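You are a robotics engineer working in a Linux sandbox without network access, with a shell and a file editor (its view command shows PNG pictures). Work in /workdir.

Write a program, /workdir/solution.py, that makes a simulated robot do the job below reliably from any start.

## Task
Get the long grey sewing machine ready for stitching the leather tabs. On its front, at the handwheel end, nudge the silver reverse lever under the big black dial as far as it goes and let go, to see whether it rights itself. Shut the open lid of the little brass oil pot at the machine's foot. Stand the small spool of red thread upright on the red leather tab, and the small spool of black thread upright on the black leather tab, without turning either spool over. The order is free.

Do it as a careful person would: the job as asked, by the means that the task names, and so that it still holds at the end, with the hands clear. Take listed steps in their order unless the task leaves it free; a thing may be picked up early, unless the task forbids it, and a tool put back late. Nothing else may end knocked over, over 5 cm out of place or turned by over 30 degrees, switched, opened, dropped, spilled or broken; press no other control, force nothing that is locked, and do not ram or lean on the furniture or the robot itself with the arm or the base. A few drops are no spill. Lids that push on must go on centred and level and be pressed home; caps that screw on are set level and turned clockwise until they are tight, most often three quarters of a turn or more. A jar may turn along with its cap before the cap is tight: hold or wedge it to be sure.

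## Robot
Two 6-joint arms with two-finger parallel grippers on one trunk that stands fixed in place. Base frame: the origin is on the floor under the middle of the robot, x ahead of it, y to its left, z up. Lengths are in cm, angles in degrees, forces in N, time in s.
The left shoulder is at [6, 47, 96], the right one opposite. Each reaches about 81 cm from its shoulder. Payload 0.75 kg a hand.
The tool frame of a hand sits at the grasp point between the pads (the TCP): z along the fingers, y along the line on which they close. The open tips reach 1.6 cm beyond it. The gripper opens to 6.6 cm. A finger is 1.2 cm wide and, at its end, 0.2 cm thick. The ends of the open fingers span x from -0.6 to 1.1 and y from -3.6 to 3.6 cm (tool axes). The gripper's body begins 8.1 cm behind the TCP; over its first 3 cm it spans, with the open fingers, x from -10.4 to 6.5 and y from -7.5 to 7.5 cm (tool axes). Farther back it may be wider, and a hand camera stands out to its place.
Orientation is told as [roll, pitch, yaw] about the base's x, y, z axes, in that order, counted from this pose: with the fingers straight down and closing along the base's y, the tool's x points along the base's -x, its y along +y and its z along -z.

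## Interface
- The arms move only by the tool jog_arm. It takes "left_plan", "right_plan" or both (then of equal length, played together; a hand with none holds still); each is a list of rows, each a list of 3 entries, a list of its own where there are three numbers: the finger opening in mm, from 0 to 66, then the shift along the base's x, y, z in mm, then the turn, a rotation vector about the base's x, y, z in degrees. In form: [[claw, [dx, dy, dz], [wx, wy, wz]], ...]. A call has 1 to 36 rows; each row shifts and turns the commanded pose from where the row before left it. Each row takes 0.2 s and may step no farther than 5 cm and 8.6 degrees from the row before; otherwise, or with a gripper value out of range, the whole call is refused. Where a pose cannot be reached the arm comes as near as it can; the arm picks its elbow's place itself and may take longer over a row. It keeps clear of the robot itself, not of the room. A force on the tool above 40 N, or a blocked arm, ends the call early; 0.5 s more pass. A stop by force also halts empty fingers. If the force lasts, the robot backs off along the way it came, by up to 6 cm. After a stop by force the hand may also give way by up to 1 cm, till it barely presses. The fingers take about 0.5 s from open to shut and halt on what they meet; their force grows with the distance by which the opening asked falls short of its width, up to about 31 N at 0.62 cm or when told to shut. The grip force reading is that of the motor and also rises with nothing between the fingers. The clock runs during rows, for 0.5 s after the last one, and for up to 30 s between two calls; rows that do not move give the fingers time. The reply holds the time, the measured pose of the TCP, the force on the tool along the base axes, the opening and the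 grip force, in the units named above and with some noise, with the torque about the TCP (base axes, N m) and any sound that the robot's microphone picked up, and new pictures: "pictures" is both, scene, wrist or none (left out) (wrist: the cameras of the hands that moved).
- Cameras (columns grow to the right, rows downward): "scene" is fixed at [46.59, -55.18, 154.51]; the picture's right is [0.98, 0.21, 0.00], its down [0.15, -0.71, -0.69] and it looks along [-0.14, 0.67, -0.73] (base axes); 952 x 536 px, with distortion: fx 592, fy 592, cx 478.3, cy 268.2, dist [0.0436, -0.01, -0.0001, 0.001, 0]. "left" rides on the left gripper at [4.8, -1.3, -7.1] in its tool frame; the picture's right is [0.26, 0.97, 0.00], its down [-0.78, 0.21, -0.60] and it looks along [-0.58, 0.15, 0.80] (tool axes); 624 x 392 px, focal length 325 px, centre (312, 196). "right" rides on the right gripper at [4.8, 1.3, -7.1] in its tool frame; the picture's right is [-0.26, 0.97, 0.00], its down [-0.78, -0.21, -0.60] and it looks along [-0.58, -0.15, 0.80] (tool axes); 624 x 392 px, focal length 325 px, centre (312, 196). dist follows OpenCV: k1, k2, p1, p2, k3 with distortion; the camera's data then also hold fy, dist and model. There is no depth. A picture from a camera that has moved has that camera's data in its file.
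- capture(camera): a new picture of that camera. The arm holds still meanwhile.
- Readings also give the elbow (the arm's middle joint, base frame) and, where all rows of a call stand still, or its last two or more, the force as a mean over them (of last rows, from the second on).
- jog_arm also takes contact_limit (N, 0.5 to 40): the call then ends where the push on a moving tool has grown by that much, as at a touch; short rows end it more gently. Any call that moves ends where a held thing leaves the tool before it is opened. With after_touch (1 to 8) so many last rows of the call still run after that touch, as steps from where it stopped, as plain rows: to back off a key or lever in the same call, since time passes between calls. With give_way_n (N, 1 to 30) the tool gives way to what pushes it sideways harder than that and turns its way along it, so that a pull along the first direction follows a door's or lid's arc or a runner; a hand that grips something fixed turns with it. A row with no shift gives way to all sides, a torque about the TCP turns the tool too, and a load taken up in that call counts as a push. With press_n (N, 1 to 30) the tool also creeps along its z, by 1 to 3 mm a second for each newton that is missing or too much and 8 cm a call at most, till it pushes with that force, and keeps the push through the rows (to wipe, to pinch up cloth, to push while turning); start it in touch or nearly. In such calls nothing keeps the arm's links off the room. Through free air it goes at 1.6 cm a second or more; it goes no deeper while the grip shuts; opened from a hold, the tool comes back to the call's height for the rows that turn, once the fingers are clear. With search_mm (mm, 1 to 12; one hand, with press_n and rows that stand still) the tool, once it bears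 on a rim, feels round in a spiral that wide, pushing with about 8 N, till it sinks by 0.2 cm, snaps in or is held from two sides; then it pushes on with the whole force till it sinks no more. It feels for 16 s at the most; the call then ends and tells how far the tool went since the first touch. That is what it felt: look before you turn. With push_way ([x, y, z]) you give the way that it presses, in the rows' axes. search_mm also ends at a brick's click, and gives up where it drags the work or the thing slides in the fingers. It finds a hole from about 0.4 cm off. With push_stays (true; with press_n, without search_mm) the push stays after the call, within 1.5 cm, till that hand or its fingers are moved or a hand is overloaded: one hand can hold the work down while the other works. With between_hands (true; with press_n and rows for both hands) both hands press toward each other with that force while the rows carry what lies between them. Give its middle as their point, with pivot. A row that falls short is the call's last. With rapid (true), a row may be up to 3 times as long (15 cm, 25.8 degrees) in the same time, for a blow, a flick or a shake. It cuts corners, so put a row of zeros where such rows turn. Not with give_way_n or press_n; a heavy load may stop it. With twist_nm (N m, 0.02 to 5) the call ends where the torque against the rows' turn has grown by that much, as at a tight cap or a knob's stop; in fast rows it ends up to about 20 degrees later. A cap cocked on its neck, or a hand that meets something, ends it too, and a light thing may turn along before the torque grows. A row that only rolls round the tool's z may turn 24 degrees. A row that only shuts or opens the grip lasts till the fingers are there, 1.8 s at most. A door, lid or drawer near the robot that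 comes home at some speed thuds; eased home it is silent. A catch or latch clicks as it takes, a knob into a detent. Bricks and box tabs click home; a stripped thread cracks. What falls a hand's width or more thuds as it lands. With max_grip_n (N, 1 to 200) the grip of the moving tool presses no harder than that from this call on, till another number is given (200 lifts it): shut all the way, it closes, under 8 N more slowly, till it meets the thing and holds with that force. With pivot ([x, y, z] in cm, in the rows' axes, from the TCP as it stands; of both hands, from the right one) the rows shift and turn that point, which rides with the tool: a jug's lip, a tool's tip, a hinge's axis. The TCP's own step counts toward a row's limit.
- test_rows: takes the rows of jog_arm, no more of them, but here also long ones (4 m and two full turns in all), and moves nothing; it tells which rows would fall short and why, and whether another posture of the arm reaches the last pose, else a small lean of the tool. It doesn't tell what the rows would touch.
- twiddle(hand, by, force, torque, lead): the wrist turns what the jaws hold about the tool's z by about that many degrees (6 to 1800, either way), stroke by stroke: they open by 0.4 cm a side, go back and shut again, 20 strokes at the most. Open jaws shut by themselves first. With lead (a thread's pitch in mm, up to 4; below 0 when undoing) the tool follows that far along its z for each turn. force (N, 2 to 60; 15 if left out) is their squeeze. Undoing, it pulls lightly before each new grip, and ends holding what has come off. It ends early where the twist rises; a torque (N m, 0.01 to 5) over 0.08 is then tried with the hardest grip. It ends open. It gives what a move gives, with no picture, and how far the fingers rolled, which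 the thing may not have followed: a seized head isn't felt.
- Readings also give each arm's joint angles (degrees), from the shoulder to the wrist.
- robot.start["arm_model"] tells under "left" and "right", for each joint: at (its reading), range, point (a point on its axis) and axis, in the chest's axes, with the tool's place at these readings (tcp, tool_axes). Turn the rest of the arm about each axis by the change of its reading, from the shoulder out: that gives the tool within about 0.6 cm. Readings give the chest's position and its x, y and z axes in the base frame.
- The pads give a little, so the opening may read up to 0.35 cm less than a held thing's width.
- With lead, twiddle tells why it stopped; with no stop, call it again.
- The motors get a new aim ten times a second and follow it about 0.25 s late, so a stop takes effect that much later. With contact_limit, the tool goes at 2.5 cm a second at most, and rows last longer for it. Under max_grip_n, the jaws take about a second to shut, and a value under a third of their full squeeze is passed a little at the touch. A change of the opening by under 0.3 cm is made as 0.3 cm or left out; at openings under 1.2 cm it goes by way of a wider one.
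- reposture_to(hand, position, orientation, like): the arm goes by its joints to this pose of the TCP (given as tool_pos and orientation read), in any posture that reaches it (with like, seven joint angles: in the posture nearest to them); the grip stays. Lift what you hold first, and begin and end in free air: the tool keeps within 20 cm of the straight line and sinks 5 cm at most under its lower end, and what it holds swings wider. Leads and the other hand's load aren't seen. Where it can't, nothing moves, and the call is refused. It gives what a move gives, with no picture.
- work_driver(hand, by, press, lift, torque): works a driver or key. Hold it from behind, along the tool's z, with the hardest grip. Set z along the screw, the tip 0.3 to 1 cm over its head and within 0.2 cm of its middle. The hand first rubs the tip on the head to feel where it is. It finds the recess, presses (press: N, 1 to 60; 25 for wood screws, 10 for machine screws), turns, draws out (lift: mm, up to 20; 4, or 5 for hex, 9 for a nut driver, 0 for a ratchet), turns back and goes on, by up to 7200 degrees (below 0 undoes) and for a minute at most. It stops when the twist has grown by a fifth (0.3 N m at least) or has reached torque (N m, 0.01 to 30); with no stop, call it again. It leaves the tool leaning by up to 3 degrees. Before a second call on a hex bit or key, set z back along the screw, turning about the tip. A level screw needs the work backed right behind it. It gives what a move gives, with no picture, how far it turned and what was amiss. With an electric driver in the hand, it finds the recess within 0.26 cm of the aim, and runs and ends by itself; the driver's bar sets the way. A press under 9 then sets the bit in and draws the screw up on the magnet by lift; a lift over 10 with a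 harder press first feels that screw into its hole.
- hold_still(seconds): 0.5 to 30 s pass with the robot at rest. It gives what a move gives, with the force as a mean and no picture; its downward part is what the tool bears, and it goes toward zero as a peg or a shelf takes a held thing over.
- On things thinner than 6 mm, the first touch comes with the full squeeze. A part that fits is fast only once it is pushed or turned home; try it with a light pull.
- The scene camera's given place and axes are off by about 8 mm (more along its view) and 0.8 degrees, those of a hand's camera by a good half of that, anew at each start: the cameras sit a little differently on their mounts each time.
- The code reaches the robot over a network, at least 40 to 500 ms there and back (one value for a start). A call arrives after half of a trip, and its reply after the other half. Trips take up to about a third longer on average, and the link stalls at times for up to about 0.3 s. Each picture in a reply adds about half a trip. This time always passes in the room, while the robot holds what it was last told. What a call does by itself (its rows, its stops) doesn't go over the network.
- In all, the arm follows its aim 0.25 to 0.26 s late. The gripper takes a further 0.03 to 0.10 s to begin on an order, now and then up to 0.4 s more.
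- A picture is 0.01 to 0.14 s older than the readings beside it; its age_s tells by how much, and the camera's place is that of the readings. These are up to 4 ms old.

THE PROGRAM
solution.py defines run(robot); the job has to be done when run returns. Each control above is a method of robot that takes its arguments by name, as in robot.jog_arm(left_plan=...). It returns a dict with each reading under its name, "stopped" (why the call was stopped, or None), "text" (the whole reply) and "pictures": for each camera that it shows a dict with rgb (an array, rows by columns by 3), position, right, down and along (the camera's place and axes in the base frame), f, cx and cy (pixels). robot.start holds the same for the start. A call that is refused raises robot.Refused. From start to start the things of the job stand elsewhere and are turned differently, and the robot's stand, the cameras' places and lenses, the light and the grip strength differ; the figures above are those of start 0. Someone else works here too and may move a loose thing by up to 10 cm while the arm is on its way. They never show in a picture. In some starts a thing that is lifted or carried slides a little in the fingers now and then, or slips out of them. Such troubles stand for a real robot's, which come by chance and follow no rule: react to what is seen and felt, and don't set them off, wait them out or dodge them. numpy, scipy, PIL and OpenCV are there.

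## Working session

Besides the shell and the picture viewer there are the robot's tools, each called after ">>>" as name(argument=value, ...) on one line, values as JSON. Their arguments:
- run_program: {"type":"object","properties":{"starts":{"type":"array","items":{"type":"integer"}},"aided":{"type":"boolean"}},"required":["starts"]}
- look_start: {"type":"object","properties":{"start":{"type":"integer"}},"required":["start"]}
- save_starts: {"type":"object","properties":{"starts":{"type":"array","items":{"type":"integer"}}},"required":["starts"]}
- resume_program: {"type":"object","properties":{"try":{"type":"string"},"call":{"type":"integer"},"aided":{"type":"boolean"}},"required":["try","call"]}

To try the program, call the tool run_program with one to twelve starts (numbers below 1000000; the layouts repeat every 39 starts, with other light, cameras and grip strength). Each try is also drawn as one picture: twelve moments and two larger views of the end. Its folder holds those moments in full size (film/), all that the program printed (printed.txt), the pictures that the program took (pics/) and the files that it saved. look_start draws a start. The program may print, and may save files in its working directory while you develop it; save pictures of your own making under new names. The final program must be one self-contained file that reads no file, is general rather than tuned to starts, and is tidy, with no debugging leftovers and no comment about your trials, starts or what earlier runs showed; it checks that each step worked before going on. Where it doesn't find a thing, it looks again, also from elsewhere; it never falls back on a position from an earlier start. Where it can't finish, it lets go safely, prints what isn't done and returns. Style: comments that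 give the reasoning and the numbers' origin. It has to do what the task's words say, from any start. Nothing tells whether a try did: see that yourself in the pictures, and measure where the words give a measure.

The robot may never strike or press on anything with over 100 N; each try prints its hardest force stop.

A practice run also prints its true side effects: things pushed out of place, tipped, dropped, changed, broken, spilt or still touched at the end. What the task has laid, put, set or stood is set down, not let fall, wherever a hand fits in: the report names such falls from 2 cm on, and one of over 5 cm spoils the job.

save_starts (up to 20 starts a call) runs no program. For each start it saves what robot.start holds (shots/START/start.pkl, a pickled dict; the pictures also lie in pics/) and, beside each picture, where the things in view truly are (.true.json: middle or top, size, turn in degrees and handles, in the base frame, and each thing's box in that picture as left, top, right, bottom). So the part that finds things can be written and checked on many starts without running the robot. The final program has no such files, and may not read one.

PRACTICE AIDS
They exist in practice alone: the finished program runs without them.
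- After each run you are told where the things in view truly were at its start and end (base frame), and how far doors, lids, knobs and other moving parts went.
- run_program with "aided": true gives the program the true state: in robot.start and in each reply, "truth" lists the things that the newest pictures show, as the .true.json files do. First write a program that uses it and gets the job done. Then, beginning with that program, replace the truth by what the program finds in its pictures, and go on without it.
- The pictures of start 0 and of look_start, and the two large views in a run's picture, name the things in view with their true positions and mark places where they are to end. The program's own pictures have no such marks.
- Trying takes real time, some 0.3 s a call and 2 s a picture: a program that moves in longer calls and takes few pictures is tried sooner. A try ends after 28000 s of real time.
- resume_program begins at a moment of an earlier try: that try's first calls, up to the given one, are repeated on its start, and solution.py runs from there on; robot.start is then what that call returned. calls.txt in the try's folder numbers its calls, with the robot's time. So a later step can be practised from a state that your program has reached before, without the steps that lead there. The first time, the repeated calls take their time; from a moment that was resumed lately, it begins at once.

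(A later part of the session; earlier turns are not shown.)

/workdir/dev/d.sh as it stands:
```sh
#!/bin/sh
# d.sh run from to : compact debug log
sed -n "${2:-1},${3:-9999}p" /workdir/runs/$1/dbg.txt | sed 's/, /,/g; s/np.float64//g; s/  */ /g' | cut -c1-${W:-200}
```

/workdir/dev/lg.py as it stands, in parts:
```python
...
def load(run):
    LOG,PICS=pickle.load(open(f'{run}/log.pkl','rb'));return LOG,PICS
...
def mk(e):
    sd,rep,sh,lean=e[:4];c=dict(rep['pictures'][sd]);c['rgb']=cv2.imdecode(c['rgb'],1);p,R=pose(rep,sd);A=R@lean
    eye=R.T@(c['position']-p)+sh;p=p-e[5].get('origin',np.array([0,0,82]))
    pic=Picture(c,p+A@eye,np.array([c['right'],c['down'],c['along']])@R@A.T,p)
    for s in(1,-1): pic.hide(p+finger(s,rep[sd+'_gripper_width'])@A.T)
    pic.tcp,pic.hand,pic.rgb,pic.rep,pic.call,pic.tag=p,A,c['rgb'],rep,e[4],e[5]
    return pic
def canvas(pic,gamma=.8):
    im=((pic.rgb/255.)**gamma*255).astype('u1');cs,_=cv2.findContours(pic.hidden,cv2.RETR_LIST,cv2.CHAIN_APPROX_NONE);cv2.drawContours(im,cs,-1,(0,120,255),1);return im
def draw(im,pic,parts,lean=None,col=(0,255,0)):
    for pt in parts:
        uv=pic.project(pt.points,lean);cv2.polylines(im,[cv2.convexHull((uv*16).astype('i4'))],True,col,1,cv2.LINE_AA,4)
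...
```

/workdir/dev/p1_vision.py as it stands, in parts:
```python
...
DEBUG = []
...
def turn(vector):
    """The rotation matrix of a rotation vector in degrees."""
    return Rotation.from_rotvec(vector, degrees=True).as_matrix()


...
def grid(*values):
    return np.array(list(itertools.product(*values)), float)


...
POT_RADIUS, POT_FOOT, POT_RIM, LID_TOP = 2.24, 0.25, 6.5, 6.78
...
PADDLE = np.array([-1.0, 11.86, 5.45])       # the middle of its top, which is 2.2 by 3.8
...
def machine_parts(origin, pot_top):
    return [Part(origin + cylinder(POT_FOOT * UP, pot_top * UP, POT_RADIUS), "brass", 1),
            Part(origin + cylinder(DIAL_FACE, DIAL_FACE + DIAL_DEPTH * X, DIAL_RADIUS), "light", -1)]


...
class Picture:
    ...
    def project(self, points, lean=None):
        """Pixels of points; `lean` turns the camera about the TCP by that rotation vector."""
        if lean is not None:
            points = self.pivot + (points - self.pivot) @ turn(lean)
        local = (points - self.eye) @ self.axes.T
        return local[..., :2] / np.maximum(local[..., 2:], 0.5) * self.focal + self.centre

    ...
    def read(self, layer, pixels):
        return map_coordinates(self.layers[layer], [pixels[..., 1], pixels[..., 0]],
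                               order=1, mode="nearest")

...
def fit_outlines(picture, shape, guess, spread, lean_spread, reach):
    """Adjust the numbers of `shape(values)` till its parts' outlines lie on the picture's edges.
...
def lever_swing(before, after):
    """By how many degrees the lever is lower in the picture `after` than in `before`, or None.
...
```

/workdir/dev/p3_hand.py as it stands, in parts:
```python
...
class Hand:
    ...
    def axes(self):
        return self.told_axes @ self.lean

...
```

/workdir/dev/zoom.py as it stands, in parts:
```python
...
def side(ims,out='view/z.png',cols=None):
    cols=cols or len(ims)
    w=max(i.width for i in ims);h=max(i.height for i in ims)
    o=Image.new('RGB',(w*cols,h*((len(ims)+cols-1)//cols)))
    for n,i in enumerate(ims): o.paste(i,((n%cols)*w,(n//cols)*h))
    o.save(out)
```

View /workdir/view/z.png

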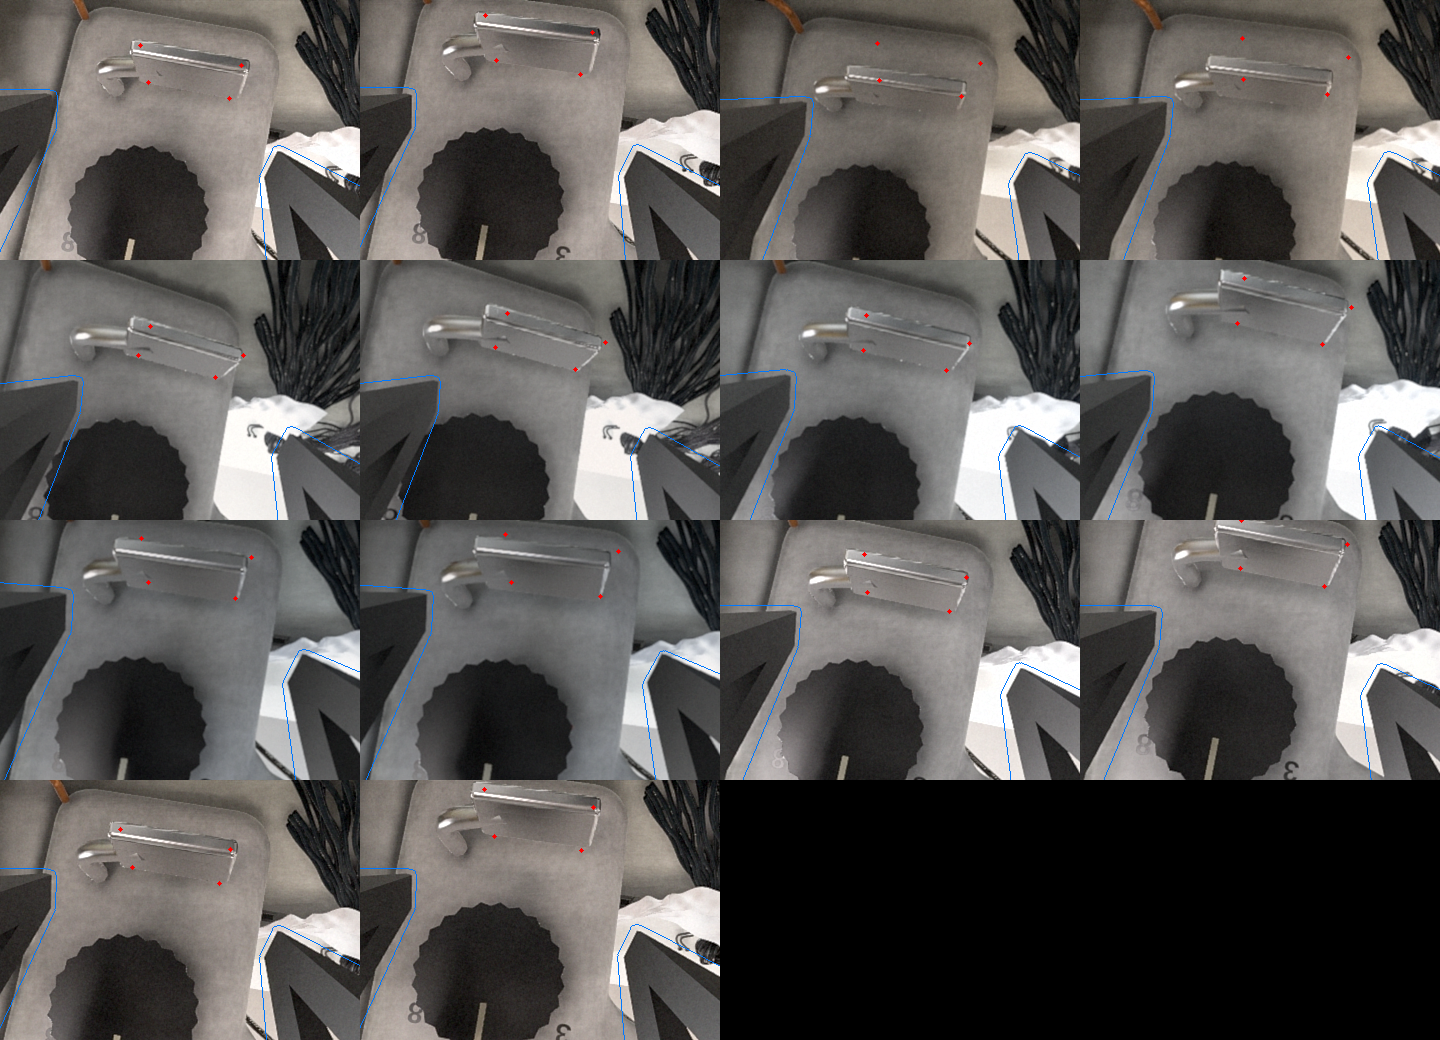

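```bash
cd /workdir && W=190 sh dev/d.sh 009_start10 1 45; for r in runs/009*; do echo $r; grep -E "^M left|^tips" $r/dbg.txt | sed -n 2,7p | sed 's/, /,/g' | cut -c1-150; done
```

```text
left camera [-0.14,-0.38,0.01] 0.97
right camera [-0.4,-0.34,0.09] 0.83
 route [0.0,0.0,0.0] 0.0 [inf,1.37]
 jog r 1 t 3.5 tcp [30.2,-47.05,112.46] lag [-0.2,0.05,-0.47] rot [-1,0,0] F [9,1,4] w 6.61 j [1,103,-1] rev=-0.0 oil=110.0 sp[3.1,-10.6,2.1]t0 sp[-17.0,-12.3,2.1]t0
 route [0.0,0.0,0.0] 0.0 [inf,7.18]
 jog l 2 t 6.9 tcp [29.64,26.25,110.16] lag [0.36,-0.25,-0.16] rot [-1,0,0] F [-7,8,-7] w 6.61 j [-9,76,23] rev=-0.0 oil=110.0 sp[3.1,-10.6,2.1]t0 sp[-17.0,-12.3,2.1]t0
 jog l 3 t 7.7 tcp [29.7,26.12,110.16] lag [0.3,-0.12,-0.16] rot [-1,0,0] F [-7,8,-6] w 6.61 j [-9,76,23] rev=-0.0 oil=110.0 sp[3.1,-10.6,2.1]t0 sp[-17.0,-12.3,2.1]t0
M left [51.48,9.03,79.67] [51.48,9.03,79.67] [1.28,-1.38,3.08] [0.65,1.0] [0.8,1.0]
look_at left [0.0,8.0,9.5] 26 [2.6,14.1,-18.2,48.0]
 route [0.0,0.0,0.0] 0.0 [14.12,4.67]
 jog l 4 t 9.7 tcp [-16.31,10.65,15.98] lag [-0.02,-0.13,-0.87] rot [0,1,-2] F [0,-2,6] w 6.61 j [-65,28,88] rev=-0.0 oil=110.0 sp[3.1,-10.6,2.1]t0 sp[-17.0,-12.3,2.1]t0
 jog l 5 t 10.5 tcp [-16.29,10.53,15.85] lag [-0.04,-0.01,-0.74] rot [0,1,-1] F [0,0,5] w 6.61 j [-66,28,88] rev=-0.0 oil=110.0 sp[3.1,-10.6,2.1]t0 sp[-17.0,-12.3,2.1]t0
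M left [55.47,11.8,80.18] [3.99,2.77,0.51] [0.12,0.95,-1.83] [1.0,0.83] [0.84,0.89]
look_at left [0.0,8.0,9.5] 20 [2.6,7.5,-6.6,48.0]
 route [0.0,0.0,0.0] 0.0 [7.52,5.55]
 jog l 6 t 12.2 tcp [-11.14,7.64,13.55] lag [0.42,-0.06,-0.06] rot [0,0,0] F [-9,11,1] w 6.61 j [-67,31,92] rev=-0.0 oil=110.0 sp[3.1,-10.6,2.1]t0 sp[-17.0,-12.3,2.1]t0
 jog l 7 t 13.0 tcp [-11.06,7.59,13.56] lag [0.34,-0.01,-0.07] rot [0,0,0] F [-9,9,1] w 6.61 j [-67,31,92] rev=-0.0 oil=110.0 sp[3.1,-10.6,2.1]t0 sp[-17.0,-12.3,2.1]t0
M left [54.44,10.22,80.71] [-1.02,-1.59,0.53] [-0.63,0.66,-2.63] [0.61,1.0] [0.64,0.97]
stance [2.7,3.1,-8.2,48.0]
 jog l 8 t 15.0 tcp [-3.44,12.12,9.68] lag [0.5,-0.13,-0.05] rot [-1,0,-1] F [-11,7,3] w 6.61 j [-75,25,95] rev=-0.0 oil=110.0 sp[3.1,-10.6,2.1]t0 sp[-17.0,-12.3,2.1]t0
 jog l 9 t 15.8 tcp [-3.39,12.13,9.66] lag [0.45,-0.14,-0.03] rot [-1,0,-1] F [-11,6,4] w 6.61 j [-75,25,95] rev=-0.0 oil=110.0 sp[3.1,-10.6,2.1]t0 sp[-17.0,-12.3,2.1]t0
 jog l 10 t 17.2 tcp [-3.28,12.09,9.7] lag [0.34,-0.1,-0.07] rot [-1,0,-1] F [-5,1,4] w 0.0 j [-76,24,95] rev=-0.0 oil=110.0 sp[3.1,-10.6,2.1]t0 sp[-17.0,-12.3,2.1]t0
 jog l 11 t 18.4 tcp [-2.14,11.96,8.23] lag [0.49,-0.09,-0.21] rot [-1,0,0] F [-12,7,6] w 0.0 j [-80,24,98] rev=0.5 oil=110.0 sp[3.1,-10.6,2.1]t0 sp[-17.0,-12.3,2.1]t0
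tips [-1.19,11.85,6.9]
 jog l 12 t 19.6 tcp [-2.0,11.94,7.83] lag [0.35,-0.07,-0.31] rot [-1,0,-1] F [-9,6,6] w 0.0 j [-81,23,100] rev=4.1 oil=110.0 sp[3.1,-10.6,2.1]t0 sp[-17.0,-12.3,2.1]t0
 jog l 13 t 20.8 tcp [-1.9,11.9,7.55] lag [0.18,-0.02,-0.53] rot [-1,0,-1] F [-6,4,6] w 0.0 j [-83,23,102] rev=7.0 oil=110.0 sp[3.1,-10.6,2.1]t0 sp[-17.0,-12.3,2.1]t0
 jog l 14 t 22.1 tcp [-1.76,11.84,7.35] lag [-0.08,0.07,-0.83] rot [0,1,-1] F [1,0,7] w 0.0 j [-85,23,104] rev=9.1 oil=110.0 sp[3.1,-10.6,2.1]t0 sp[-17.0,-12.3,2.1]t0
 jog l 15 t 23.3 tcp [-1.78,11.89,7.09] lag [-0.25,0.08,-1.07] rot [0,1,-1] F [2,-2,8] w 0.0 j [-87,23,107] rev=11.7 oil=110.0 sp[3.1,-10.6,2.1]t0 sp[-17.0,-12.3,2.1]t0
 jog l 16 t 24.6 tcp [-2.0,11.89,6.58] lag [-0.21,0.12,-1.06] rot [0,1,-1] F [2,0,9] w 0.0 j [-90,23,109] rev=16.0 oil=110.0 sp[3.1,-10.6,2.1]t0 sp[-17.0,-12.3,2.1]t0
 jog l 17 t 25.8 tcp [-2.17,11.79,5.96] lag [-0.11,0.25,-0.94] rot [0,1,0] F [0,-1,8] w 0.0 j [-91,23,111] rev=18.9 oil=110.0 sp[3.1,-10.6,2.1]t0 sp[-17.0,-12.3,2.1]t0
 jog l 18 t 27.0 tcp [-2.21,11.76,5.51] lag [-0.06,0.37,-0.99] rot [0,1,0] F [0,-2,8] w 0.0 j [-94,23,114] ['heard: thud'] rev=21.7 oil=110.0 sp[3.1,-10.6,2.1]t0 sp[-17.0,-12.3,2.1]t0
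 jog l 19 t 28.3 tcp [-2.2,11.73,5.41] lag [-0.03,0.5,-1.39] rot [0,1,0] F [-5,0,12] w 0.0 j [-96,23,116] rev=22.0 oil=110.0 sp[3.1,-10.6,2.1]t0 sp[-17.0,-12.3,2.1]t0
 jog l 20 t 29.3 tcp [-2.16,11.69,5.39] lag [-0.07,0.54,-1.87] rot [1,2,0] F [-13,5,21] w 0.0 j [-97,23,118] rev=22.0 oil=110.0 sp[3.1,-10.6,2.1]t0 sp[-17.0,-12.3,2.1]t0
tips [-1.18,11.55,4.09] True 24.9
 jog l 21 t 32.1 tcp [-3.36,12.31,9.08] lag [0.42,-0.32,2.05] rot [-2,-2,-1] F [2,1,-9] w 0.0 j [-71,25,89] rev=-0.0 oil=110.0 sp[3.1,-10.6,2.1]t0 sp[-17.0,-12.3,2.1]t0
 jog l 22 t 33.4 tcp [-3.33,12.24,9.17] lag [0.39,-0.25,1.96] rot [-2,-2,-1] F [4,-2,-7] w 6.57 j [-71,25,90] rev=-0.0 oil=110.0 sp[3.1,-10.6,2.1]t0 sp[-17.0,-12.3,2.1]t0
 jog l 23 t 34.2 tcp [-3.03,11.95,9.68] lag [0.48,-0.21,1.91] rot [-2,-1,0] F [-1,2,-8] w 6.57 j [-69,25,87] rev=-0.0 oil=110.0 sp[3.1,-10.6,2.1]t0 sp[-17.0,-12.3,2.1]t0
 jog l 24 t 35.1 tcp [-3.0,11.93,9.73] lag [0.45,-0.19,1.86] rot [-2,-1,0] F [0,1,-8] w 6.57 j [-69,25,87] rev=-0.0 oil=110.0 sp[3.1,-10.6,2.1]t0 sp[-17.0,-12.3,2.1]t0
swing 3 0.63
look_at left [0.0,8.0,9.5] 20 [2.7,8.3,-18.9,48.0]
 route [0.0,0.0,0.0] 0.0 [2.55,3.08]
 jog l 25 t 36.6 tcp [-10.41,9.85,12.42] lag [-0.16,-0.05,1.08] rot [-2,-1,-1] F [10,-11,-5] w 6.57 j [-70,23,86] rev=-0.0 oil=110.0 sp[3.1,-10.6,2.1]t0 sp[-17.0,-12.3,2.1]t0
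 jog l 26 t 37.5 tcp [-10.51,9.86,12.45] lag [-0.06,-0.06,1.05] rot [-2,-1,-1] F [10,-10,-5] w 6.57 j [-70,23,86] rev=-0.0 oil=110.0 sp[3.1,-10.6,2.1]t0 sp[-17.0,-12.3,2.1]t0
M left [54.67,9.99,80.8] [0.23,-0.23,0.09] [0.45,0.43,-1.55] [0.83,1.0] [0.81,0.97]
open lid looks shut False [0.61,0.11,0.16,1.0]
runs/009_start10
M left [55.47,11.8,80.18] [3.99,2.77,0.51] [0.12,0.95,-1.83] [1.0,0.83] [0.84,0.89]
M left [54.44,10.22,80.71] [-1.02,-1.59,0.53] [-0.63,0.66,-2.63] [0.61,1.0] [0.64,0.97]
tips [-1.19,11.85,6.9]
tips [-1.18,11.55,4.09] True 24.9
M left [54.67,9.99,80.8] [0.23,-0.23,0.09] [0.45,0.43,-1.55] [0.83,1.0] [0.81,0.97]
tips [-0.63,6.29,10.24]
runs/009_start11
M left [57.94,12.68,81.49] [0.38,1.25,-0.29] [0.77,-1.13,-1.14] [1.0,1.0] [0.84,0.94]
M left [57.94,12.57,81.68] [-0.0,-0.11,0.19] [0.21,-0.44,-0.16] [0.73,1.0] [0.7,0.91]
tips [-1.19,11.94,6.61]
tips [-0.98,11.89,3.45] True 22.98
M left [57.92,12.31,81.8] [-0.01,-0.26,0.12] [-0.28,-0.42,-0.77] [0.72,1.0] [0.85,0.88]
tips [-0.5,6.25,10.2]
runs/009_start18
M left [53.62,8.37,81.28] [1.53,1.7,-0.51] [-0.42,-0.37,0.05] [1.0,1.0] [0.81,0.98]
M left [53.29,7.83,81.62] [-0.33,-0.54,0.34] [-0.41,-0.51,-1.3] [0.75,1.0] [0.73,0.98]
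tips [-1.24,11.99,6.74]
tips [-1.06,11.95,3.52] True 23.91
M left [53.16,7.61,81.54] [-0.13,-0.22,-0.08] [0.22,0.2,-0.9] [0.8,1.0] [0.8,0.98]
tips [-0.51,6.37,10.16]
runs/009_start20
M left [53.84,-1.52,80.77] [2.11,1.53,-0.12] [2.17,-0.96,0.04] [1.0,1.0] [0.84,0.75]
M left [53.3,-2.08,81.25] [-0.54,-0.56,0.48] [-0.12,-0.35,-1.31] [0.5,1.0] [0.81,0.84]
tips [-1.29,11.88,6.67]
tips [-1.02,11.76,3.93] True 22.46
M left [53.15,-2.29,81.33] [-0.15,-0.21,0.08] [0.23,-0.02,-1.06] [0.53,1.0] [0.68,0.89]
tips [-0.42,6.38,10.19]
runs/009_start8
M left [53.78,3.7,81.1] [2.29,1.71,-0.04] [1.5,-0.06,-0.53] [1.0,1.0] [0.86,0.86]
M left [53.34,3.22,81.41] [-0.45,-0.48,0.31] [-0.45,-0.2,-1.19] [0.61,1.0] [0.72,0.88]
tips [-1.01,11.87,6.84]
tips [-0.79,11.8,3.79] True 24.67
M left [53.13,3.02,81.35] [-0.21,-0.2,-0.06] [0.41,0.46,-1.09] [0.64,1.0] [0.78,0.95]
tips [-0.26,6.33,10.32]
runs/009_start9
M left [54.68,-2.36,81.79] [1.79,0.38,0.26] [0.19,-0.97,1.13] [1.0,1.0] [0.84,0.73]
M left [54.31,-2.67,81.73] [-0.37,-0.31,-0.05] [-0.34,0.04,-0.12] [0.67,1.0] [0.79,0.56]
M left [53.73,-2.68,81.94] [-0.57,-0.01,0.2] [-0.54,0.56,-0.63] [0.16,1.0] [0.6,0.72]
tips [-1.16,11.97,6.73]
tips [-0.94,11.77,3.53] True 19.06
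M left [54.31,-2.66,81.75] [0.58,0.02,-0.19] [0.43,-0.55,0.59] [0.84,1.0] [0.83,0.67]
```

```bash
cd /workdir && cat > dev/z8.py <<'E'
exec(open('dev/lg.py').read().split("if __name__")[0])
import glob
def pic2(e):
    p=mk(e);t=p.tag
    fit = fit_outlines(p, lambda origin: machine_parts(origin, POT_RIM)[1:], np.zeros(3), np.full(3, 1.0), 0.5, 1.2)
    print('   ',np.round(fit.values,2),np.round(fit.lean,2),fit.in_view.round(2),fit.matched.round(2))
    v,lean=fit[:2]
    R=turn(lean);p.eye=p.pivot+R@(p.eye-p.pivot)-v;p.axes=p.axes@R.T;p.pivot=p.pivot-v
    return p
ims=[]
for r in sorted(glob.glob('runs/00[89]*')):
    L,P=load(r)
    s=[e for e in P if e[5].get('kind')=='lever']
    if len(s)<2: continue
    b,a=pic2(s[0]),pic2(s[1])
    patch = PADDLE + grid(np.linspace(-1.5, 1.0, 26), np.linspace(-1.6, 1.6, 9), [0])
    print(r,lever_swing(b,a),np.round(DEBUG[-1][1][[0,2,3,4,5,6,8,12,16,20,24,28]],2),np.round(a.eye-b.eye,2))
    for p in (b,a):
        im=canvas(p);draw(im,p,machine_parts(np.zeros(3),6.5)[1:])
        for q in p.project(PADDLE+grid([-1.1,1.1],[-1.9,1.9],[0])): cv2.circle(im,tuple(q.astype(int)),2,(255,0,0),-1)
        ims.append(Image.fromarray(im[:300,130:490]))
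side(ims[:20],cols=4)
E
python3 dev/z8.py
```

```text
    [ 0.29  0.56 -0.15] [-0.   -0.   -0.02] [1.] [0.73]
    [-0.05  0.01  0.03] [ 0.01 -0.01 -0.  ] [1.] [0.75]
runs/008_start9 0 [-0.03 -0.05  0.16  0.87  0.5   0.25  0.13  0.04  0.1   0.17  0.09  0.03] [0.63 0.27 0.68]
    [ 0.43 -0.29  0.73] [ 0.    0.01 -0.  ] [1.] [0.77]
    [ 0.3  -0.38  0.62] [0.01 0.01 0.  ] [1.] [0.81]
runs/009_start10 0 [ 0.24  0.48  0.58  0.92  0.54  0.4   0.13 -0.05 -0.34 -0.51 -0.18  0.22] [ 0.54 -0.06  0.39]
    [-0.02 -0.23  0.03] [-0.01 -0.    0.01] [0.84] [0.83]
    [-0.04 -0.29  0.03] [-0.01  0.    0.01] [0.8] [0.84]
runs/009_start11 0 [ 0.29  0.28  0.18  0.77  0.07  0.16  0.3   0.11  0.08 -0.1   0.11  0.28] [0.58 0.06 0.42]
    [-0.07 -0.14  0.02] [0.02 0.   0.  ] [1.] [0.78]
    [-0.08 -0.23  0.03] [ 0.01 -0.    0.  ] [1.] [0.75]
runs/009_start18 0 [ 0.23  0.33  0.35  0.73  0.53  0.47  0.26  0.2  -0.03  0.13  0.12  0.05] [ 0.65 -0.32  1.02]
    [-0.09 -0.28  0.31] [ 0.   -0.   -0.01] [1.] [0.7]
    [-0.11 -0.37  0.37] [ 0.01 -0.01  0.  ] [1.] [0.75]
runs/009_start20 0 [-0.13  0.02  0.36  0.96  0.43  0.23 -0.04 -0.16  0.25  0.5   0.23  0.19] [ 0.39 -0.27  0.29]
    [-0.13 -0.14  0.15] [ 0.01  0.   -0.  ] [1.] [0.77]
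    [-0.21 -0.26  0.18] [ 0.01 -0.    0.  ] [1.] [0.81]
runs/009_start8 0 [-0.3   0.07  0.37  0.82  0.55  0.4   0.1  -0.18  0.03  0.41  0.06  0.01] [ 0.7  -0.39  0.85]
    [-0.64  0.02  0.23] [ 0.01  0.01 -0.01] [1.] [0.69]
    [-0.15 -0.   -0.01] [ 0.01 -0.   -0.  ] [1.] [0.7]
runs/009_start9 0 [-0.23  0.03  0.41  0.83  0.47  0.37  0.1   0.03  0.06  0.23  0.11 -0.08] [ 0.22 -0.07  1.42]
```

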